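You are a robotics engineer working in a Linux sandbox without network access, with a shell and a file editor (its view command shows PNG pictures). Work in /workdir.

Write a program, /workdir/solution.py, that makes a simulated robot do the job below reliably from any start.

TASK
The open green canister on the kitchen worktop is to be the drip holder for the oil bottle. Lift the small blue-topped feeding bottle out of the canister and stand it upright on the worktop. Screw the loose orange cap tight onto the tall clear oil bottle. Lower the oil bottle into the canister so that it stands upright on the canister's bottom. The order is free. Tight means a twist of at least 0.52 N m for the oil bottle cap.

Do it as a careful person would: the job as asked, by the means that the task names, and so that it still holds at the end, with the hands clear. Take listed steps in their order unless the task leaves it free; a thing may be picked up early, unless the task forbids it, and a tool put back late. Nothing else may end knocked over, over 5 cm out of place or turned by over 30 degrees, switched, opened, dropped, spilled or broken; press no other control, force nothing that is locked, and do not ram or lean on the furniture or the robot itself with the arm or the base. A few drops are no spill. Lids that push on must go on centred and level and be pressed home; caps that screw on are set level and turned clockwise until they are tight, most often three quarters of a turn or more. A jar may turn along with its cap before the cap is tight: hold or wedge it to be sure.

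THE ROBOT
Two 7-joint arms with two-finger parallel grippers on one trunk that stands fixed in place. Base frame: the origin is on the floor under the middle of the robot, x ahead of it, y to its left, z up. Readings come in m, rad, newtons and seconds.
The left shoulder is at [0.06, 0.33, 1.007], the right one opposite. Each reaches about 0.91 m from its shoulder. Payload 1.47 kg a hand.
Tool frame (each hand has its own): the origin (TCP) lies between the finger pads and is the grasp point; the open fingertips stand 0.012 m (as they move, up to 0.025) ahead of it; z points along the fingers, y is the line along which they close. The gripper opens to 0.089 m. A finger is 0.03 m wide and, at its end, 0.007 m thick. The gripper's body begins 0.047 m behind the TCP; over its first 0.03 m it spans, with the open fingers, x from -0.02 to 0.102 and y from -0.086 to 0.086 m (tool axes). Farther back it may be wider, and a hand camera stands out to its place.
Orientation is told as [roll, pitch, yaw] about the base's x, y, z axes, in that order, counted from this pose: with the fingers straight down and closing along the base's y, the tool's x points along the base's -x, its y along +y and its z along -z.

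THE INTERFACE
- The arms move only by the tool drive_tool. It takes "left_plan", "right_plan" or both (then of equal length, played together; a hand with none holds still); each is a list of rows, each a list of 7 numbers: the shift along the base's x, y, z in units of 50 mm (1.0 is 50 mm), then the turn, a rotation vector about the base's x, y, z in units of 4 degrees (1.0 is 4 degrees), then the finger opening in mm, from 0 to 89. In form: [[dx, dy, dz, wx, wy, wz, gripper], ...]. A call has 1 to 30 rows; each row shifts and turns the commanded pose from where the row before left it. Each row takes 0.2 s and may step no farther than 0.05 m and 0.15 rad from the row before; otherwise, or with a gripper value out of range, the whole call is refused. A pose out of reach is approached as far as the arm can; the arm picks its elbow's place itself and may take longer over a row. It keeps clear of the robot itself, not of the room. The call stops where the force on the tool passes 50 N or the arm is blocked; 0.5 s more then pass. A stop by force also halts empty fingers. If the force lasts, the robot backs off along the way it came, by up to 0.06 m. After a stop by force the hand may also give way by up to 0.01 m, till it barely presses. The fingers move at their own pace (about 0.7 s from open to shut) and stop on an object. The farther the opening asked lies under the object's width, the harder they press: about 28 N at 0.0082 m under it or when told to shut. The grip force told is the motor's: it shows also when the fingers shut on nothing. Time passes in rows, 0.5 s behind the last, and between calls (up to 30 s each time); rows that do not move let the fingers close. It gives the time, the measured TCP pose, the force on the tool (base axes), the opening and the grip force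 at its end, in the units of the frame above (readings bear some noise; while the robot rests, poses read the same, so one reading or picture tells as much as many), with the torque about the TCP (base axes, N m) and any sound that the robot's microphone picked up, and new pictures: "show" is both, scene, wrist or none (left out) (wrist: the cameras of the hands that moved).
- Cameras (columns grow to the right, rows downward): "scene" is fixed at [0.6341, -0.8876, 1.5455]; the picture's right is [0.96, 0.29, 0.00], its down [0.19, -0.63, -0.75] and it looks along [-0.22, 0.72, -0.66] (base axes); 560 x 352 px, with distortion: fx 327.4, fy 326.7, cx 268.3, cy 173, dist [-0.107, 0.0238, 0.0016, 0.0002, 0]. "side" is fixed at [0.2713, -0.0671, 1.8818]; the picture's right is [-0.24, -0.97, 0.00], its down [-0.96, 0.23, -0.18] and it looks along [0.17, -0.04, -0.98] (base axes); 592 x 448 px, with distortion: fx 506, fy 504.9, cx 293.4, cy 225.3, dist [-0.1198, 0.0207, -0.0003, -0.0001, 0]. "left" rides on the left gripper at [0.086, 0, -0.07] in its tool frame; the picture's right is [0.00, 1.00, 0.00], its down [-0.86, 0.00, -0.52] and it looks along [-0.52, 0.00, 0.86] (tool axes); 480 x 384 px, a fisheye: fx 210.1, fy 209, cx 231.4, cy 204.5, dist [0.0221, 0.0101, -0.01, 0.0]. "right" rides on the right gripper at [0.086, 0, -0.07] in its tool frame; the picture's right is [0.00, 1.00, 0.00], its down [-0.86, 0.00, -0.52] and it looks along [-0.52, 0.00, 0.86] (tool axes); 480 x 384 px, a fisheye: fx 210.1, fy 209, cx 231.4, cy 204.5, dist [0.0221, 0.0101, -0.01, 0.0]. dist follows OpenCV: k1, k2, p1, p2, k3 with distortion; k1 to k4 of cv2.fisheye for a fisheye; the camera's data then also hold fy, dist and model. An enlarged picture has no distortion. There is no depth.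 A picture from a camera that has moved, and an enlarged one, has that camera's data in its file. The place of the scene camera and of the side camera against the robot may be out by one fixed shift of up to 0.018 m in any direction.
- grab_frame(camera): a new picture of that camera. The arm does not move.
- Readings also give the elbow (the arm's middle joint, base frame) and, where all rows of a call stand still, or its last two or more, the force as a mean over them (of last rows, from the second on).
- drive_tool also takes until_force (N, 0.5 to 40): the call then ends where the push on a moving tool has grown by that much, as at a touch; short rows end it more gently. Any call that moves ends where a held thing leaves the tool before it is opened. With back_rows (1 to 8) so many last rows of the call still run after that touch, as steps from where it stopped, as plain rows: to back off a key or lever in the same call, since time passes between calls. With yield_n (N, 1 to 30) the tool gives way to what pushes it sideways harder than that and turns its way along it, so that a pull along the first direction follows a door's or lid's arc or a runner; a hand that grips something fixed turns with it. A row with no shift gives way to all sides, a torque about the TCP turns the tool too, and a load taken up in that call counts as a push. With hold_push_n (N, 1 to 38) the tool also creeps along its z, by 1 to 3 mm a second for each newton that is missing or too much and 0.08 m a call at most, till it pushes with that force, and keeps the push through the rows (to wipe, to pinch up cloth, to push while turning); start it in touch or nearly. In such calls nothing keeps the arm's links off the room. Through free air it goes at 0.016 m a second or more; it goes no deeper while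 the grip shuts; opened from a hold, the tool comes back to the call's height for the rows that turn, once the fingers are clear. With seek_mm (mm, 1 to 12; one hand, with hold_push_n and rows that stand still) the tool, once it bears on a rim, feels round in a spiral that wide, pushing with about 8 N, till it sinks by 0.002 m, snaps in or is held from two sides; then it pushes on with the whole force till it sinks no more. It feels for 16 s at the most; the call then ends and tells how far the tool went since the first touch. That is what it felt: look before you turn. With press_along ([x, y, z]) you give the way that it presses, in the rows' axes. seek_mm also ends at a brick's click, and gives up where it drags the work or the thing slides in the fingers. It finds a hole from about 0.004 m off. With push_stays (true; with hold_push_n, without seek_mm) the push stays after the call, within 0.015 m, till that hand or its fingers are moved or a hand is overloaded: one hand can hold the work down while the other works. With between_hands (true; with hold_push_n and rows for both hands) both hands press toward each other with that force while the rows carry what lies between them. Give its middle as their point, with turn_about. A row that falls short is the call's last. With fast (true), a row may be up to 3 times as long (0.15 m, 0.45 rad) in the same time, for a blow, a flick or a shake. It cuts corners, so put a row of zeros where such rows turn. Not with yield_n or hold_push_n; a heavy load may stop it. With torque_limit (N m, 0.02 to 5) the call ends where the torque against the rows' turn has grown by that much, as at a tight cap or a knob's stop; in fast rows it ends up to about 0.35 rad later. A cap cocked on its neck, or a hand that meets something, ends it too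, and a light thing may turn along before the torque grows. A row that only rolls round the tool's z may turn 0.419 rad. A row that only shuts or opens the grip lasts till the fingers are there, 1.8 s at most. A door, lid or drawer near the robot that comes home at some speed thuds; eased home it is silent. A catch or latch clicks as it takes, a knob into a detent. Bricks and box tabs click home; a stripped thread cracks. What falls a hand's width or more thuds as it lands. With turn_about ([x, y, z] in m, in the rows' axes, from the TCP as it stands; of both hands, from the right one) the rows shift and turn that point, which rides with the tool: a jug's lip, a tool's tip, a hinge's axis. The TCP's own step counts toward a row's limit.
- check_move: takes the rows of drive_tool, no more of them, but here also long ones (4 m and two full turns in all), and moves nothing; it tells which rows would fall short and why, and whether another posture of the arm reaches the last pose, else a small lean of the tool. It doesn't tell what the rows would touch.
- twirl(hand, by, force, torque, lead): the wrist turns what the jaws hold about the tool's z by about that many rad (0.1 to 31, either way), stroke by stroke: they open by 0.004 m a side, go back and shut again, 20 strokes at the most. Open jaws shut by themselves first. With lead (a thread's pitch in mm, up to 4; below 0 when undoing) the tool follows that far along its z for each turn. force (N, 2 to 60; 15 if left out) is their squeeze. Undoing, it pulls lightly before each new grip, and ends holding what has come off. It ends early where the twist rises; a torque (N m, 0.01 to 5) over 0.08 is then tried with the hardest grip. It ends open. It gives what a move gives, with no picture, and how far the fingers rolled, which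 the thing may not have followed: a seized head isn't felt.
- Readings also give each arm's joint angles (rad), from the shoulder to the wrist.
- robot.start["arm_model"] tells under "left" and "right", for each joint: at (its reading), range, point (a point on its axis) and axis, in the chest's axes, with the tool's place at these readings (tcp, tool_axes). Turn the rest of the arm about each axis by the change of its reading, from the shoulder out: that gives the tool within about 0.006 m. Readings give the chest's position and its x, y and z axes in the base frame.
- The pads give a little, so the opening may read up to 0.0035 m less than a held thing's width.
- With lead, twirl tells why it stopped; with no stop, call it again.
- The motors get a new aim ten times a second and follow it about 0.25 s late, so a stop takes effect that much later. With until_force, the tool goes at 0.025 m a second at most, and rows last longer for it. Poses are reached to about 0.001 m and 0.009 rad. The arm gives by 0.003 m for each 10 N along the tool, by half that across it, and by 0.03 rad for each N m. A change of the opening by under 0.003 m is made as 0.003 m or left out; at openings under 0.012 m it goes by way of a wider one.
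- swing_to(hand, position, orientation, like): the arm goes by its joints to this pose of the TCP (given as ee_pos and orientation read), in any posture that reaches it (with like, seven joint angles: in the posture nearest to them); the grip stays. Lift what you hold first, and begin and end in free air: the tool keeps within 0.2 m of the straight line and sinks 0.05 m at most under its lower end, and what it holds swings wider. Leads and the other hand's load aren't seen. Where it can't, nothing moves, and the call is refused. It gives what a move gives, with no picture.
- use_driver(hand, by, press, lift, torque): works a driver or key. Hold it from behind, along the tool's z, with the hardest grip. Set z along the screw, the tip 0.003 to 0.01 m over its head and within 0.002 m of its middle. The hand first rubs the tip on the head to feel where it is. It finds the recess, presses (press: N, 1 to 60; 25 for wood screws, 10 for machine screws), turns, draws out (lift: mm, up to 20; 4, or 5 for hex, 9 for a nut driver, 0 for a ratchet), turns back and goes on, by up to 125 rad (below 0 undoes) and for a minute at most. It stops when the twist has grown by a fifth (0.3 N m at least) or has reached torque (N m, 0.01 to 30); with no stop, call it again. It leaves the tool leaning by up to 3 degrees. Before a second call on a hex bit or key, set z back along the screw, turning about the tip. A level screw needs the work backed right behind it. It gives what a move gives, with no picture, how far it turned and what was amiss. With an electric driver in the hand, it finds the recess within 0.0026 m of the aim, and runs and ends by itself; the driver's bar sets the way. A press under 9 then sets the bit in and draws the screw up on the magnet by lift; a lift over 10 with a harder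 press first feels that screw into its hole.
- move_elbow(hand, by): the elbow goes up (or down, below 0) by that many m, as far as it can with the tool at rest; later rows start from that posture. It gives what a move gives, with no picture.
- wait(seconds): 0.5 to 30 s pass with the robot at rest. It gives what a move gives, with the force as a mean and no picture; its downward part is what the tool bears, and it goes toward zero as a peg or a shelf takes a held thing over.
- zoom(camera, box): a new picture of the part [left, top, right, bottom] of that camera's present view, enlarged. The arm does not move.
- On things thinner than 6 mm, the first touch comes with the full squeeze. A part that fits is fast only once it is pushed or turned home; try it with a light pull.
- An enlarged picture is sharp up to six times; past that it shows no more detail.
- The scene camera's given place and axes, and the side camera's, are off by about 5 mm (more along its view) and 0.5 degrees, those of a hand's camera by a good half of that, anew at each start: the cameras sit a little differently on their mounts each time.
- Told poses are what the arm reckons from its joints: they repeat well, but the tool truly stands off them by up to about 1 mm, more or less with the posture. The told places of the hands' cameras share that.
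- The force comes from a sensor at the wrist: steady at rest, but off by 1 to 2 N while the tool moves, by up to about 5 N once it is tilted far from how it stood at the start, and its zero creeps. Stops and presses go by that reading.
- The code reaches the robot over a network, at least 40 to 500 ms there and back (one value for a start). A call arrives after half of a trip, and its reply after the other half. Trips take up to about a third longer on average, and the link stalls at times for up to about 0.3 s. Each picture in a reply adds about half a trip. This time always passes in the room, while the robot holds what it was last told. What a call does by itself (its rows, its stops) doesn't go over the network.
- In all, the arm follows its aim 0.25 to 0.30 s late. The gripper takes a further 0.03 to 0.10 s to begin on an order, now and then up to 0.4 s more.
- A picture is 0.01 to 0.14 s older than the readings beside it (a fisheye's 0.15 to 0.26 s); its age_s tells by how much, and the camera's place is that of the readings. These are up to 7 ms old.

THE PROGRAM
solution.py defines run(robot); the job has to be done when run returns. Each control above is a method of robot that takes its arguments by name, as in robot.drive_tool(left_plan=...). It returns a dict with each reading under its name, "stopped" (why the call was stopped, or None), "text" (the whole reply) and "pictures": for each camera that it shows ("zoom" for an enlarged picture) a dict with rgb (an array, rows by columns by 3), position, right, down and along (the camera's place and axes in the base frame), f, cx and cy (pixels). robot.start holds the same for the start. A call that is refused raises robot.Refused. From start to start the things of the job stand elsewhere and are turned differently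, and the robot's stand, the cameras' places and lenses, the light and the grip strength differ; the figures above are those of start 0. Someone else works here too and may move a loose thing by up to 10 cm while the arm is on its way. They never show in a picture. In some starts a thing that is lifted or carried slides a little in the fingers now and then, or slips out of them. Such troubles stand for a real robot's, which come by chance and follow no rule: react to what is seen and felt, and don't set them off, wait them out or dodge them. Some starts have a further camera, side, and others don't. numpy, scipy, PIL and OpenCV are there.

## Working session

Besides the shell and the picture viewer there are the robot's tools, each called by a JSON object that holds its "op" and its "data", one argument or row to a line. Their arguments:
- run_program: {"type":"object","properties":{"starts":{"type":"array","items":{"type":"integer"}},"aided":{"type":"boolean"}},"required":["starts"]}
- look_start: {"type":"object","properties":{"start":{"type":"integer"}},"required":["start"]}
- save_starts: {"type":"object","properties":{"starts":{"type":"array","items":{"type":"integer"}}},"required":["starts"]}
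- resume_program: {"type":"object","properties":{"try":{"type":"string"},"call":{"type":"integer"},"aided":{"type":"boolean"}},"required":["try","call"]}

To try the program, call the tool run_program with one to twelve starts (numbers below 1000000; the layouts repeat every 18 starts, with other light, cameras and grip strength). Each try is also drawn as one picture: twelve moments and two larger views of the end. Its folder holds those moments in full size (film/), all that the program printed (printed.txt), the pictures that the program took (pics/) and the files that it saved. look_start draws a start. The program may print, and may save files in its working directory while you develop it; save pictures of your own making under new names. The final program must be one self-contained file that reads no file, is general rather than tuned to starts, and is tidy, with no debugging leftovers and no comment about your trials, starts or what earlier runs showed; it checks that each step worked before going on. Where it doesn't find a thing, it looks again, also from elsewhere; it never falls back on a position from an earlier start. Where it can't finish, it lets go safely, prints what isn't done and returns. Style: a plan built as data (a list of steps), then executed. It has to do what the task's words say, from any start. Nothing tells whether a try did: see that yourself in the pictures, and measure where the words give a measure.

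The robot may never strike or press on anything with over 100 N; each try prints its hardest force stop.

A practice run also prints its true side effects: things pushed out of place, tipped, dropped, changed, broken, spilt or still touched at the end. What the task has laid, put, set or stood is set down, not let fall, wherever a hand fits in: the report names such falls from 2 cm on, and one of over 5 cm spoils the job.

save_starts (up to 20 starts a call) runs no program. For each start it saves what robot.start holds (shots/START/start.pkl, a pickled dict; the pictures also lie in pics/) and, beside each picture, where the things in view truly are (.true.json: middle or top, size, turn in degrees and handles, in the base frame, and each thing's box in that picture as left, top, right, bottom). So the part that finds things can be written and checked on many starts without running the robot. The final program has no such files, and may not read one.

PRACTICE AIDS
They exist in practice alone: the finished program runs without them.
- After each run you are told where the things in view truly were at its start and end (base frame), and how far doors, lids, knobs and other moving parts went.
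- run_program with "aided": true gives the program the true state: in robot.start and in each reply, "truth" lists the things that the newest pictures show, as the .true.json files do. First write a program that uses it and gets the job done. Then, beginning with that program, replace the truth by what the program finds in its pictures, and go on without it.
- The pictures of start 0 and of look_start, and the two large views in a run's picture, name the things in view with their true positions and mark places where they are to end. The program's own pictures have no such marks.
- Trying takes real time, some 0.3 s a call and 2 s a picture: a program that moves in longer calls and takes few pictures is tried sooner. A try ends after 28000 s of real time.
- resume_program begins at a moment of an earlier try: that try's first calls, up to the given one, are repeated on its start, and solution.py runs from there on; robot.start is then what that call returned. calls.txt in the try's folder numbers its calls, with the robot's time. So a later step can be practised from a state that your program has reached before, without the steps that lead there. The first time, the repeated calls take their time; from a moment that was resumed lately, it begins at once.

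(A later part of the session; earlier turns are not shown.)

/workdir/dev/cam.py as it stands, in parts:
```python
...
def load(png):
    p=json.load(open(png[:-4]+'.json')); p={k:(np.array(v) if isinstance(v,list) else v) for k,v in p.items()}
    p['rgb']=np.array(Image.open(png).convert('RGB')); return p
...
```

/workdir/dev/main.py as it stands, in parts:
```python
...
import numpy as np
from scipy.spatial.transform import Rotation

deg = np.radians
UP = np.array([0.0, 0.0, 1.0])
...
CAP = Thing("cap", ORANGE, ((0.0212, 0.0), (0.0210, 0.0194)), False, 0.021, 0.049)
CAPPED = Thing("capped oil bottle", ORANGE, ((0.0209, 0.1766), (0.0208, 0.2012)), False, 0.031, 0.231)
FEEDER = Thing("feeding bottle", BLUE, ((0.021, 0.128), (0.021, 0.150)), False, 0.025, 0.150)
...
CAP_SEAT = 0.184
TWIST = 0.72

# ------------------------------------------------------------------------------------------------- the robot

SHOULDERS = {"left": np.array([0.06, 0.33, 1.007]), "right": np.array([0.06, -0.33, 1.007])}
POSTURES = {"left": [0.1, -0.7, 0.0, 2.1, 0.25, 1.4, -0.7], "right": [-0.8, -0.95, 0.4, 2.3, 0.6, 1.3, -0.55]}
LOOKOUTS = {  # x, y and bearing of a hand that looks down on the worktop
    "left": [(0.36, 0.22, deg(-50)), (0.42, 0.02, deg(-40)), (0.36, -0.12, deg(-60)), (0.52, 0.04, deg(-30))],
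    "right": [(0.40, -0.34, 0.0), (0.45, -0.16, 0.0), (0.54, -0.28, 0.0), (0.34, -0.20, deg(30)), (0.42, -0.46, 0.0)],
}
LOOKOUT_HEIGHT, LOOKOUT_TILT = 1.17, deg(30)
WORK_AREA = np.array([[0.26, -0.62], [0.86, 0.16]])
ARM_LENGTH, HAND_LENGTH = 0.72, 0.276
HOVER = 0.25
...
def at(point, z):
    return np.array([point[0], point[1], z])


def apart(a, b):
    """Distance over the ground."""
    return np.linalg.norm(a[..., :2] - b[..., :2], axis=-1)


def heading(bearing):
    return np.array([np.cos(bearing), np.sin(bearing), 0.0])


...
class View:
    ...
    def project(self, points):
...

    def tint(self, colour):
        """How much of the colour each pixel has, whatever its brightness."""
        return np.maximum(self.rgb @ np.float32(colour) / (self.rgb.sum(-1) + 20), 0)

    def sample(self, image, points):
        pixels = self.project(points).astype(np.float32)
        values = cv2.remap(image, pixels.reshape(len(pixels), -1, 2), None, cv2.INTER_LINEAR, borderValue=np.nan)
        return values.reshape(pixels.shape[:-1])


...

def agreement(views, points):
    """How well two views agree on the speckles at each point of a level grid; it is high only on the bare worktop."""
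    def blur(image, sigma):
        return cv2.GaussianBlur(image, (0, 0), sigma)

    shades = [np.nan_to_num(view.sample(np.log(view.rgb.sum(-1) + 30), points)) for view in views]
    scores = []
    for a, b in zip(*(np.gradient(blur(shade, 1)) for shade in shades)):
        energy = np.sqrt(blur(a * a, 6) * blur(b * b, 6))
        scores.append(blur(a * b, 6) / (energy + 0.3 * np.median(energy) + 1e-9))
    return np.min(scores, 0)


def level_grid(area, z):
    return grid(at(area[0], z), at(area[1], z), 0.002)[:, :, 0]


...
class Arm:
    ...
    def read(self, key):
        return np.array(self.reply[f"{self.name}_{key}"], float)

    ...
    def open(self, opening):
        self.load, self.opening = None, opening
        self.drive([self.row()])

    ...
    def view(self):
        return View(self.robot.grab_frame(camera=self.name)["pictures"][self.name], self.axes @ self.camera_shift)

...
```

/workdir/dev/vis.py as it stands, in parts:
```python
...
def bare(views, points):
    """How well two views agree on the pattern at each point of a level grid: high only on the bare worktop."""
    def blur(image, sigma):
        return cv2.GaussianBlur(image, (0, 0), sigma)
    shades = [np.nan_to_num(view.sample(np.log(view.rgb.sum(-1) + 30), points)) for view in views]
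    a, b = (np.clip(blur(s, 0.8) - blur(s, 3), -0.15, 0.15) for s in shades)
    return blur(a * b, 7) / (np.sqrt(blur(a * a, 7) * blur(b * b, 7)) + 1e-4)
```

View /tmp/m.png

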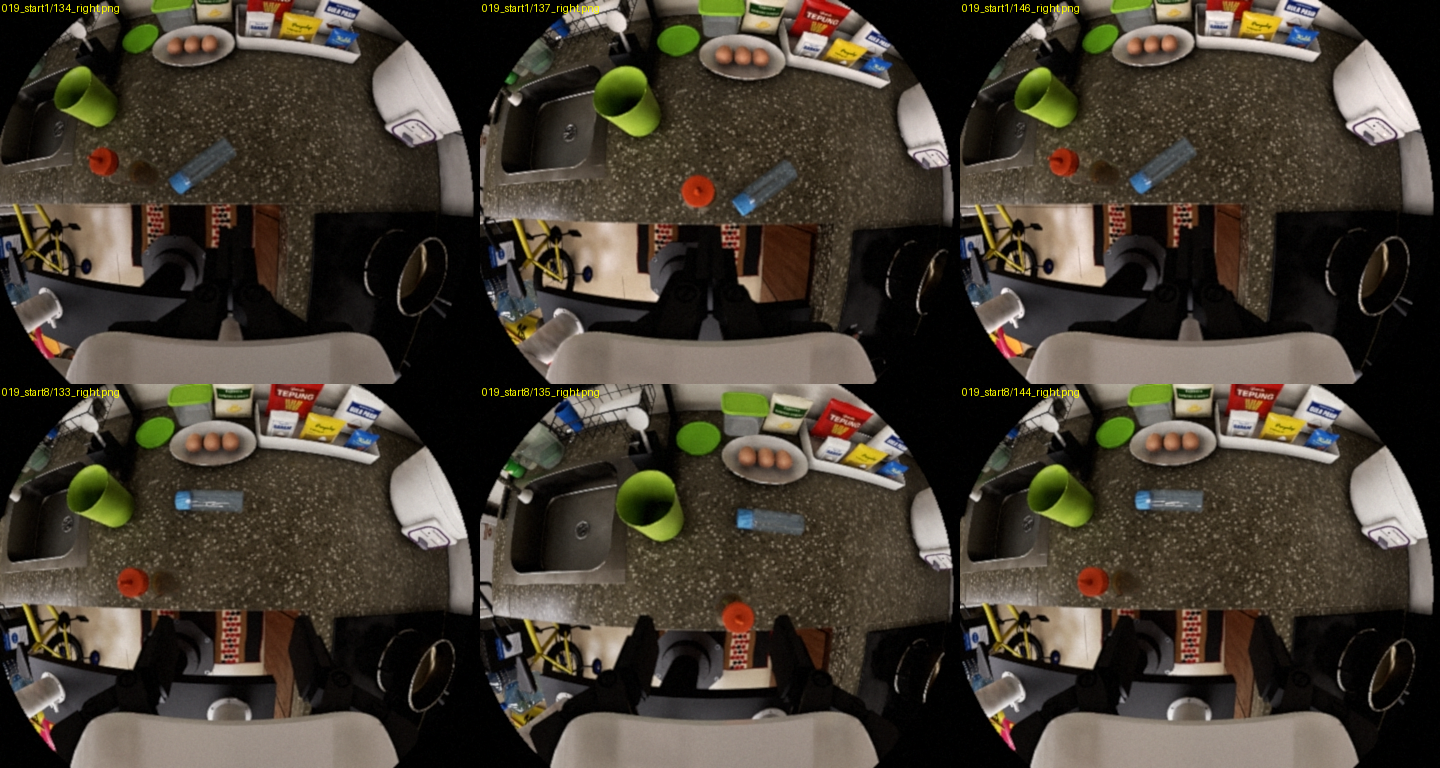

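```bash
cd /workdir/dev; python3 - <<'EOF'
s=open('main.py').read()
def rep(a,b,n=1):
    global s
    assert s.count(a)==n,(a,s.count(a))
    s=s.replace(a,b)
rep("from scipy.spatial.transform","from scipy.optimize import minimize\nfrom scipy.spatial.transform")
rep('''TWIST = 0.72
''','''TWIST = 0.72

# pieces: strength of colour, and radius and height of the two ends of each convex piece that shows the colour;
# lies: slope of the axis and height of the foot for each way in which the thing may come to rest after a fall.
Shape = namedtuple("Shape", "pieces lies")
SHAPES = {
    CAP: Shape(((1.0, *CAP.circles), (1.0, (0.0055, 0.019), (0.002, 0.049))),
               ((deg(90), 0.0), (0.0, 0.021), (deg(-33), 0.0284))),
    CAPPED: Shape(((1.0, *CAPPED.circles), (1.0, (0.0055, 0.201), (0.002, 0.231))), ((0.0, 0.031),)),
    FEEDER: Shape(((0.45, (0.025, 0.0), (0.025, 0.128)), (1.0, *FEEDER.circles)), ((0.0, 0.025),)),
}
Pose = namedtuple("Pose", "score foot axis")
''')
rep('''    def tint(self, colour):
        """How much of the colour each pixel has, whatever its brightness."""
        return np.maximum(self.rgb @ np.float32(colour) / (self.rgb.sum(-1) + 20), 0)
''','''    def tint(self, colour, least=0):
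        """How much of the colour each pixel has, whatever its brightness."""
        return np.maximum(self.rgb @ np.float32(colour) / (self.rgb.sum(-1) + 20), least)
''')
rep('''def agreement(views, points):''','''def patches(views, thing, points):
    """The middles of the patches on a level grid that have the thing's colour in at least two views."""
    tints = np.sort([np.nan_to_num(view.sample(view.tint(thing.colour), points)) for view in views], 0)[-2]
    _, _, stats, middles = cv2.connectedComponentsWithStats(np.uint8(tints > 0.17))
    return [points[int(row), int(column)] for (column, row), area in zip(middles, stats[:, -1]) if 60 < area < 1500]


def resemblance(view, image, thing, foot, axis):
    """Correlation of the colours with the silhouette that the thing has in this pose."""
    angles = np.linspace(0, 2 * np.pi, 20, endpoint=False)
    ring = np.c_[np.cos(angles), np.sin(angles)] @ np.linalg.svd([axis])[2][1:]
    scale = 1000 * np.linalg.norm(foot - view.eye) / view.picture["f"]
    pieces = [(strength, scale * view.project(np.concatenate([foot + height * axis + radius * ring for radius, height in ends])))
              for strength, *ends in SHAPES[thing].pieces]
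    pixels = np.concatenate([piece for _, piece in pieces])
    corner, size = pixels.min(0) - 12, np.int32(np.ptp(pixels, axis=0) + 25)
    model = np.zeros(size[::-1], np.float32)
    for strength, piece in pieces:
        cv2.fillConvexPoly(model, cv2.convexHull(np.int32(np.round(piece - corner))), strength)
    seen = cv2.warpAffine(image, np.c_[scale * np.eye(2), -corner], tuple(size.tolist()))
    near = cv2.dilate(model, np.ones((21, 21))) > 0
    return np.corrcoef(model[near], seen[near])[0, 1] if seen[near].std() > 0.02 else 0.0


def best_pose(views, thing, middle, level):
    """The pose after a fall that suits the two clearest views best, with the coloured part near `middle`."""
    images = [view.tint(thing.colour, -0.12) for view in views]

    def pose(place, slope, lift):
        axis = np.cos(slope) * heading(50 * place[2]) + np.sin(slope) * UP
        foot = at(place - np.mean(thing.circles, 0)[1] * axis, level + lift)
        scores = sorted(resemblance(view, image, thing, foot, axis) for view, image in zip(views, images))
        return Pose(np.mean(scores[-2:]), foot, axis)

    poses = []
    for lie in SHAPES[thing].lies:
        starts = sorted((at(middle, yaw / 50) for yaw in deg(np.arange(0, 360, 15))), key=lambda p: -pose(p, *lie).score)
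        for start in starts[:3]:
            options = dict(initial_simplex=start + 0.004 * np.eye(4, 3), xatol=0.0003, fatol=1)
            best = minimize(lambda place: -pose(place, *lie).score, start, method="Nelder-Mead", options=options)
            poses.append(pose(best.x, *lie))
    return max(poses, key=lambda pose: pose.score)


def agreement(views, points):''')
open('main.py','w').write(s)
EOF
cat > t9.py <<'EOF'
# lying classification on every pair of survey views of the given runs
import glob,re,ast,os,sys,json,time,numpy as np,cv2
import main as M, off
def pairs(d):
    out=[];last=None
    for p in sorted(glob.glob(d+'/pics/*_right.json')):
        j=json.load(open(p)); pos=np.array(j['position'])
        if abs(pos[2]-1.274)<.012 and abs(j['along'][1])<.03:
            if abs(pos[1]+.34)<.01: last=os.path.basename(p)[:-5]
            elif abs(pos[1]+.16)<.01 and last: out.append((last,os.path.basename(p)[:-5])); last=None
    return out
if __name__=='__main__':
  for pat in sys.argv[1:]:
    for d in sorted(glob.glob('/workdir/runs/'+pat)):
        run=os.path.basename(d)
        for k,(a,b) in enumerate(pairs(d)):
            views=[off.view(run,a),off.view(run,b)]; level=.8
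            plan=M.level_grid(M.WORK_AREA,level); bare=M.agreement(views,plan)>.3
            txt=[];t0=time.time()
            for thing in (M.CAP,M.CAPPED,M.FEEDER):
                for m in M.patches(views,thing,plan+.022*M.UP):
                    p=M.best_pose(views,thing,m,level); fr=bare[M.apart(plan,m)<.07].mean()
                    mid=p.foot+p.axis*{M.CAP:.01,M.CAPPED:.099,M.FEEDER:.075}[thing]
                    txt.append('%s(%.3f,%.3f)s%.2f/%d°/%d b%.2f'%(thing.name[:4].strip(),*mid[:2],p.score,np.degrees(np.arcsin(p.axis[2])),np.degrees(np.arctan2(p.axis[1],p.axis[0])),fr))
            print(run[:3]+run[9:],a[:3],'%.1fs'%(time.time()-t0),' '.join(txt))
EOF
python3 t9.py '019_*' '013_start24' '013_start25' '016_*' 2>&1 | cut -c1-260
```

```text
0191 006 2.7s cap(0.370,-0.318)s0.30/0°/-84 b0.00 cap(0.413,-0.396)s0.51/90°/2 b0.19 cap(0.379,-0.180)s0.38/90°/16 b0.13 cap(0.524,0.003)s0.91/90°/11 b0.90 cap(0.856,-0.194)s0.72/0°/2 b0.48 capp(0.365,-0.228)s0.30/0°/-85 b0.00 capp(0.349,-0.451)s0.44/0°/42 b0.
0191 102 4.2s cap(0.298,-0.311)s0.40/90°/1 b0.00 cap(0.370,-0.318)s0.30/0°/-84 b0.04 cap(0.412,-0.398)s0.51/90°/6 b0.18 cap(0.379,-0.178)s0.36/90°/16 b0.02 cap(0.414,-0.204)s0.31/0°/-56 b0.21 cap(0.513,-0.130)s0.62/-33°/138 b0.46 cap(0.854,-0.243)s0.58/0°/6 b0
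0191 134 2.0s cap(0.364,-0.394)s0.28/-33°/93 b0.00 cap(0.413,-0.297)s0.48/-33°/95 b0.12 cap(0.408,-0.197)s0.37/-33°/9 b0.14 cap(0.512,-0.132)s0.61/-33°/137 b0.51 capp(0.374,-0.305)s0.23/0°/-94 b0.00 capp(0.501,-0.326)s0.44/0°/160 b0.12 capp(0.428,-0.109)s0.37/
0191 193 2.6s cap(0.377,-0.397)s0.28/-33°/93 b0.01 cap(0.418,-0.289)s0.49/90°/-15 b0.15 cap(0.417,-0.342)s0.45/0°/-60 b0.22 cap(0.411,-0.172)s0.39/-33°/-54 b0.07 cap(0.855,-0.245)s0.61/0°/5 b0.23 capp(0.424,-0.373)s0.33/0°/-168 b0.01 capp(0.330,-0.287)s0.40/0°
01914 006 2.5s cap(0.312,-0.317)s0.48/0°/31 b0.09 cap(0.314,-0.440)s0.53/-33°/140 b0.21 cap(0.419,-0.051)s0.87/-33°/65 b0.60 cap(0.752,-0.243)s0.69/-33°/7 b0.09 cap(0.762,-0.291)s0.54/90°/-23 b0.03 capp(0.284,-0.404)s0.43/0°/88 b0.09 capp(0.406,-0.418)s0.52/0°
01914 026 2.7s cap(0.313,-0.313)s0.51/-33°/89 b0.08 cap(0.315,-0.439)s0.52/-33°/147 b0.22 cap(0.419,-0.051)s0.87/-33°/122 b0.55 cap(0.755,-0.295)s0.55/0°/144 b0.06 cap(0.753,-0.242)s0.70/-33°/8 b0.12 capp(0.286,-0.404)s0.44/0°/90 b0.08 capp(0.406,-0.424)s0.50/
01914 118 2.5s cap(0.315,-0.314)s0.52/-33°/84 b0.09 cap(0.317,-0.440)s0.58/0°/-169 b0.24 cap(0.752,-0.243)s0.71/-33°/6 b0.13 cap(0.761,-0.292)s0.55/90°/-34 b0.04 cap(0.761,-0.337)s0.66/90°/10 b0.07 capp(0.286,-0.403)s0.44/0°/90 b0.09 capp(0.266,-0.509)s0.55/0°
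01914 200 2.3s cap(0.308,-0.439)s0.53/90°/9 b0.14 cap(0.308,-0.439)s0.53/90°/76 b0.17 cap(0.756,-0.296)s0.55/0°/144 b0.02 cap(0.751,-0.244)s0.69/-33°/-19 b0.09 capp(0.343,-0.385)s0.41/0°/-147 b0.14 capp(0.313,-0.339)s0.50/0°/-90 b0.17 capp(0.838,-0.297)s0.54/0
01921 006 2.7s cap(0.331,-0.313)s0.33/0°/84 b0.03 cap(0.367,-0.427)s0.59/0°/64 b0.24 cap(0.376,-0.197)s0.44/0°/5 b0.24 cap(0.474,-0.049)s0.90/90°/4 b0.84 cap(0.805,-0.296)s0.58/0°/3 b0.16 cap(0.806,-0.245)s0.68/0°/5 b0.13 capp(0.327,-0.400)s0.37/0°/85 b0.03 ca
01921 105 2.1s cap(0.332,-0.311)s0.33/-33°/96 b0.01 cap(0.367,-0.428)s0.60/0°/64 b0.26 cap(0.375,-0.200)s0.33/0°/-171 b0.05 cap(0.807,-0.244)s0.73/-33°/6 b0.16 capp(0.340,-0.222)s0.36/0°/-93 b0.01 capp(0.282,-0.422)s0.55/0°/1 b0.26 capp(0.417,-0.117)s0.31/0°/-
01921 188 2.0s cap(0.364,-0.429)s0.47/0°/-94 b0.07 cap(0.369,-0.422)s0.42/0°/19 b0.10 cap(0.371,-0.365)s0.33/0°/-52 b0.23 cap(0.375,-0.200)s0.41/0°/3 b0.28 capp(0.348,-0.339)s0.34/0°/-89 b0.07 capp(0.348,-0.338)s0.34/0°/-89 b0.10 capp(0.303,-0.301)s0.33/0°/-43
01923 006 1.9s cap(0.325,-0.313)s0.30/-33°/95 b0.03 cap(0.360,-0.436)s0.49/90°/4 b0.14 cap(0.372,-0.201)s0.43/0°/3 b0.28 cap(0.469,-0.049)s0.89/90°/9 b0.84 capp(0.334,-0.224)s0.32/0°/-92 b0.03 capp(0.324,-0.339)s0.52/0°/-64 b0.14 capp(0.346,-0.285)s0.40/0°/76 
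01923 103 2.1s cap(0.327,-0.313)s0.30/-33°/96 b0.04 cap(0.358,-0.429)s0.50/90°/-7 b0.17 cap(0.360,-0.427)s0.55/-33°/-57 b0.31 cap(0.371,-0.204)s0.35/0°/-173 b0.02 capp(0.336,-0.225)s0.30/0°/-93 b0.04 capp(0.310,-0.346)s0.51/0°/-55 b0.17 capp(0.318,-0.341)s0.51
01923 187 1.4s cap(0.319,-0.432)s0.34/0°/-96 b0.02 cap(0.364,-0.358)s0.38/0°/-56 b0.20 cap(0.371,-0.198)s0.43/0°/3 b0.25 capp(0.321,-0.341)s0.33/0°/-91 b0.02 capp(0.315,-0.284)s0.37/0°/-54 b0.20 capp(0.280,-0.215)s0.39/0°/8 b0.25
01924 006 2.2s cap(0.298,-0.334)s0.34/0°/81 b0.07 cap(0.427,-0.050)s0.91/90°/2 b0.77 cap(0.763,-0.300)s0.56/0°/143 b0.05 cap(0.760,-0.248)s0.70/-33°/6 b0.13 capp(0.285,-0.422)s0.35/0°/80 b0.07 capp(0.389,0.021)s0.78/0°/-63 b0.77 capp(0.845,-0.304)s0.55/0°/176 
01924 103 2.3s cap(0.268,-0.344)s0.39/-33°/-172 b0.00 cap(0.319,-0.318)s0.48/-33°/-50 b0.09 cap(0.768,-0.296)s0.55/90°/7 b0.02 cap(0.760,-0.248)s0.73/-33°/5 b0.12 capp(0.324,-0.422)s0.40/0°/126 b0.00 capp(0.252,-0.375)s0.46/0°/40 b0.09 capp(0.844,-0.318)s0.54/
01924 187 1.5s cap(0.283,-0.308)s0.41/-33°/98 b0.01 cap(0.321,-0.433)s0.62/0°/61 b0.20 cap(0.769,-0.297)s0.57/90°/-20 b0.04 capp(0.370,-0.342)s0.37/0°/159 b0.01 capp(0.282,-0.511)s0.59/0°/62 b0.20 capp(0.846,-0.305)s0.54/0°/175 b0.04
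01925 006 2.4s cap(0.281,-0.326)s0.37/-33°/-107 b0.00 cap(0.325,-0.321)s0.26/0°/-170 b0.07 cap(0.363,-0.440)s0.54/-33°/103 b0.32 cap(0.372,-0.196)s0.42/0°/2 b0.26 cap(0.471,-0.049)s0.88/90°/4 b0.79 capp(0.305,-0.245)s0.31/0°/-106 b0.00 capp(0.253,-0.363)s0.26/
01925 103 1.6s cap(0.330,-0.317)s0.27/0°/-96 b0.05 cap(0.365,-0.434)s0.57/0°/65 b0.27 cap(0.372,-0.200)s0.31/0°/-169 b0.03 capp(0.321,-0.403)s0.28/0°/85 b0.05 capp(0.328,-0.514)s0.55/0°/65 b0.27 capp(0.464,-0.194)s0.31/0°/-174 b0.03 feed(0.714,0.087)s0.39/0°/-
01925 187 1.6s cap(0.314,-0.429)s0.37/0°/81 b0.08 cap(0.365,-0.432)s0.48/0°/62 b0.17 cap(0.373,-0.201)s0.38/0°/1 b0.28 capp(0.309,-0.515)s0.37/0°/84 b0.08 capp(0.280,-0.425)s0.48/0°/2 b0.17 capp(0.285,-0.241)s0.37/0°/14 b0.28
01927 006 2.4s cap(0.378,-0.177)s0.33/0°/-86 b0.04 cap(0.410,-0.400)s0.47/90°/4 b0.24 cap(0.412,-0.179)s0.33/-33°/99 b0.16 cap(0.498,-0.155)s0.58/0°/-105 b0.44 cap(0.519,-0.001)s0.90/-33°/67 b0.57 capp(0.402,-0.090)s0.33/0°/-99 b0.04 capp(0.428,-0.309)s0.41/0°
01927 103 2.9s cap(0.297,-0.312)s0.37/-33°/-94 b0.04 cap(0.387,-0.179)s0.30/0°/132 b0.09 cap(0.410,-0.398)s0.49/90°/-4 b0.23 cap(0.408,-0.197)s0.28/-33°/9 b0.30 cap(0.509,-0.128)s0.61/-33°/139 b0.59 cap(0.857,-0.191)s0.71/-33°/10 b0.42 capp(0.387,-0.318)s0.36/
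01927 187 2.1s cap(0.357,-0.398)s0.40/-33°/89 b0.02 cap(0.412,-0.294)s0.46/90°/-64 b0.10 cap(0.377,-0.176)s0.30/90°/10 b0.10 cap(0.858,-0.192)s0.72/0°/6 b0.39 capp(0.430,-0.421)s0.31/0°/159 b0.02 capp(0.336,-0.338)s0.45/0°/29 b0.10 capp(0.462,-0.224)s0.30/0°/1
01935 006 2.6s cap(0.318,-0.315)s0.50/0°/67 b0.10 cap(0.317,-0.436)s0.54/-33°/76 b0.21 cap(0.424,-0.049)s0.90/90°/3 b0.75 cap(0.765,-0.296)s0.54/90°/-14 b0.03 cap(0.764,-0.247)s0.66/90°/-19 b0.13 capp(0.202,-0.351)s0.45/0°/24 b0.10 capp(0.411,-0.432)s0.51/0°/-
01935 100 2.1s cap(0.315,-0.315)s0.46/0°/36 b0.11 cap(0.316,-0.437)s0.53/-33°/81 b0.22 cap(0.765,-0.295)s0.55/90°/-21 b0.04 cap(0.764,-0.246)s0.67/90°/-1 b0.13 capp(0.294,-0.404)s0.43/0°/91 b0.11 capp(0.291,-0.356)s0.49/0°/-71 b0.22 capp(0.841,-0.305)s0.52/0°/
01935 184 2.1s cap(0.310,-0.439)s0.54/90°/10 b0.13 cap(0.310,-0.439)s0.54/90°/69 b0.15 cap(0.763,-0.247)s0.69/90°/-9 b0.11 cap(0.763,-0.340)s0.68/90°/5 b0.11 capp(0.355,-0.384)s0.37/0°/-148 b0.13 capp(0.319,-0.339)s0.51/0°/-91 b0.15 capp(0.839,-0.264)s0.68/0°/
0195 006 3.1s cap(0.334,-0.312)s0.35/-33°/91 b0.01 cap(0.368,-0.424)s0.59/-33°/-61 b0.23 cap(0.378,-0.201)s0.45/0°/1 b0.29 cap(0.475,-0.049)s0.91/90°/3 b0.89 cap(0.812,-0.295)s0.55/0°/149 b0.05 cap(0.809,-0.242)s0.72/-33°/36 b0.14 capp(0.336,-0.223)s0.31/0°/-9
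0195 103 3.2s cap(0.333,-0.312)s0.34/-33°/96 b0.00 cap(0.367,-0.424)s0.57/-33°/-62 b0.17 cap(0.378,-0.203)s0.32/0°/-172 b0.06 cap(0.808,-0.294)s0.57/0°/3 b0.10 cap(0.808,-0.242)s0.71/-33°/36 b0.19 cap(0.819,-0.336)s0.68/90°/12 b0.03 capp(0.341,-0.224)s0.30/0°/
0195 186 2.4s cap(0.334,-0.428)s0.36/0°/-93 b0.05 cap(0.371,-0.366)s0.37/-33°/64 b0.21 cap(0.378,-0.203)s0.42/0°/1 b0.28 cap(0.819,-0.292)s0.57/90°/-2 b0.10 cap(0.818,-0.242)s0.70/90°/-23 b0.16 capp(0.329,-0.338)s0.31/0°/-87 b0.05 capp(0.311,-0.294)s0.37/0°/-4
0198 006 2.5s cap(0.331,-0.315)s0.37/-33°/97 b0.00 cap(0.364,-0.427)s0.59/-33°/-141 b0.24 cap(0.374,-0.204)s0.45/0°/2 b0.23 cap(0.471,-0.053)s0.85/90°/5 b0.49 cap(0.497,-0.141)s0.59/-33°/149 b0.55 capp(0.338,-0.225)s0.38/0°/-93 b0.00 capp(0.451,-0.388)s0.59/0°
0198 099 1.7s cap(0.331,-0.315)s0.37/-33°/97 b0.00 cap(0.364,-0.428)s0.61/-33°/-62 b0.23 cap(0.369,-0.198)s0.30/0°/159 b0.00 capp(0.338,-0.225)s0.37/0°/-93 b0.00 capp(0.324,-0.502)s0.58/0°/61 b0.23 capp(0.347,-0.284)s0.27/0°/77 b0.00 feed(0.712,0.080)s0.43/0°/
0198 133 3.1s cap(0.331,-0.428)s0.33/0°/85 b0.07 cap(0.370,-0.370)s0.32/0°/-52 b0.20 cap(0.382,-0.205)s0.26/-33°/97 b0.01 cap(0.805,-0.308)s0.58/-33°/139 b0.25 cap(0.810,-0.248)s0.68/90°/3 b0.22 capp(0.365,-0.340)s0.42/0°/-90 b0.07 capp(0.346,-0.453)s0.33/0°/7
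0198 145 2.7s cap(0.297,-0.435)s0.41/-33°/94 b0.08 cap(0.368,-0.367)s0.31/0°/73 b0.23 cap(0.374,-0.205)s0.30/0°/-172 b0.03 cap(0.804,-0.309)s0.58/-33°/137 b0.15 cap(0.809,-0.249)s0.69/90°/-32 b0.21 capp(0.302,-0.340)s0.44/0°/-92 b0.08 capp(0.344,-0.454)s0.33/0
0198 198 2.1s cap(0.335,-0.431)s0.36/0°/-93 b0.08 cap(0.370,-0.369)s0.33/0°/-54 b0.21 cap(0.374,-0.206)s0.40/0°/-172 b0.25 cap(0.810,-0.248)s0.67/90°/-24 b0.14 capp(0.323,-0.340)s0.34/0°/-92 b0.08 capp(0.296,-0.310)s0.35/0°/-38 b0.21 capp(0.464,-0.197)s0.36/0°
01324 006 2.3s cap(0.318,-0.320)s0.39/90°/-52 b0.06 cap(0.427,-0.051)s0.90/90°/7 b0.78 cap(0.770,-0.297)s0.54/90°/-1 b0.03 cap(0.759,-0.248)s0.68/-33°/34 b0.11 capp(0.378,-0.339)s0.37/0°/164 b0.06 capp(0.382,0.018)s0.78/0°/-59 b0.78 capp(0.846,-0.308)s0.54/0°/
01325 006 2.6s cap(0.282,-0.332)s0.36/-33°/101 b0.00 cap(0.332,-0.316)s0.28/0°/-93 b0.06 cap(0.366,-0.439)s0.53/-33°/94 b0.29 cap(0.372,-0.195)s0.42/0°/2 b0.29 cap(0.471,-0.048)s0.89/90°/5 b0.79 capp(0.369,-0.295)s0.37/0°/-160 b0.00 capp(0.417,-0.303)s0.26/0°/
01325 028 2.6s cap(0.277,-0.326)s0.39/0°/174 b0.00 cap(0.329,-0.317)s0.26/0°/-91 b0.08 cap(0.366,-0.435)s0.54/0°/68 b0.26 cap(0.373,-0.197)s0.41/0°/3 b0.30 cap(0.471,-0.048)s0.88/90°/10 b0.80 capp(0.259,-0.428)s0.31/0°/85 b0.00 capp(0.409,-0.360)s0.29/0°/151 b
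01325 053 2.0s cap(0.331,-0.315)s0.28/0°/-93 b0.07 cap(0.366,-0.435)s0.57/0°/64 b0.25 cap(0.373,-0.196)s0.43/0°/1 b0.29 cap(0.472,-0.049)s0.88/90°/5 b0.78 capp(0.410,-0.359)s0.28/0°/151 b0.07 capp(0.326,-0.513)s0.55/0°/62 b0.25 capp(0.350,-0.283)s0.39/0°/77 b0
01325 078 2.1s cap(0.329,-0.317)s0.29/0°/-93 b0.05 cap(0.365,-0.436)s0.55/0°/63 b0.26 cap(0.372,-0.197)s0.43/0°/2 b0.26 cap(0.471,-0.049)s0.89/90°/2 b0.80 capp(0.327,-0.404)s0.29/0°/89 b0.05 capp(0.325,-0.512)s0.54/0°/62 b0.26 capp(0.336,-0.282)s0.40/0°/68 b0.
01325 154 1.4s cap(0.329,-0.316)s0.26/0°/-91 b0.04 cap(0.365,-0.437)s0.56/0°/59 b0.28 cap(0.373,-0.201)s0.42/0°/1 b0.30 capp(0.409,-0.358)s0.29/0°/152 b0.04 capp(0.325,-0.515)s0.54/0°/62 b0.28 capp(0.345,-0.283)s0.39/0°/74 b0.30
01325 165 1.6s cap(0.328,-0.317)s0.29/0°/-91 b0.03 cap(0.366,-0.437)s0.54/0°/65 b0.28 cap(0.372,-0.196)s0.42/0°/2 b0.27 capp(0.328,-0.224)s0.33/0°/-89 b0.03 capp(0.322,-0.514)s0.52/0°/61 b0.28 capp(0.462,-0.187)s0.40/0°/-170 b0.27 feed(0.716,0.087)s0.40/0°/-10
01325 192 1.8s cap(0.331,-0.316)s0.29/0°/-96 b0.04 cap(0.365,-0.436)s0.56/0°/65 b0.26 cap(0.372,-0.196)s0.44/0°/2 b0.27 capp(0.409,-0.355)s0.30/0°/154 b0.04 capp(0.325,-0.512)s0.55/0°/62 b0.26 capp(0.335,-0.282)s0.39/0°/66 b0.27 feed(0.714,0.089)s0.40/0°/-106 
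01325 203 1.6s cap(0.305,-0.318)s0.32/-33°/-170 b0.03 cap(0.364,-0.438)s0.55/0°/55 b0.27 cap(0.373,-0.201)s0.43/0°/2 b0.30 capp(0.409,-0.358)s0.29/0°/152 b0.03 capp(0.324,-0.514)s0.54/0°/62 b0.27 capp(0.285,-0.223)s0.39/0°/11 b0.30 feed(0.716,0.089)s0.40/0°/-1
01325 230 1.7s cap(0.328,-0.318)s0.25/0°/151 b0.03 cap(0.365,-0.436)s0.54/0°/63 b0.28 cap(0.372,-0.197)s0.43/0°/2 b0.27 capp(0.320,-0.402)s0.29/0°/82 b0.03 capp(0.325,-0.513)s0.53/0°/61 b0.28 capp(0.349,-0.285)s0.41/0°/77 b0.27 feed(0.717,0.087)s0.39/0°/-109 b
01325 241 1.8s cap(0.329,-0.316)s0.28/0°/-91 b0.05 cap(0.365,-0.437)s0.57/0°/61 b0.28 cap(0.373,-0.200)s0.42/0°/1 b0.32 capp(0.408,-0.363)s0.31/0°/149 b0.05 capp(0.324,-0.514)s0.56/0°/62 b0.28 capp(0.463,-0.193)s0.39/0°/-173 b0.32 feed(0.717,0.088)s0.40/0°/-11
01325 267 2.2s cap(0.281,-0.328)s0.39/-33°/-107 b0.00 cap(0.330,-0.316)s0.27/0°/-94 b0.05 cap(0.366,-0.435)s0.55/0°/65 b0.26 cap(0.372,-0.197)s0.42/0°/2 b0.29 capp(0.259,-0.424)s0.31/0°/84 b0.00 capp(0.408,-0.361)s0.30/0°/150 b0.05 capp(0.326,-0.513)s0.53/0°/6
01325 278 2.3s cap(0.329,-0.316)s0.28/0°/-93 b0.01 cap(0.364,-0.437)s0.54/0°/63 b0.28 cap(0.364,-0.339)s0.42/90°/3 b0.16 cap(0.372,-0.197)s0.43/0°/3 b0.25 capp(0.409,-0.354)s0.30/0°/154 b0.01 capp(0.317,-0.512)s0.53/0°/57 b0.28 capp(0.336,-0.248)s0.40/0°/-68 b
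```

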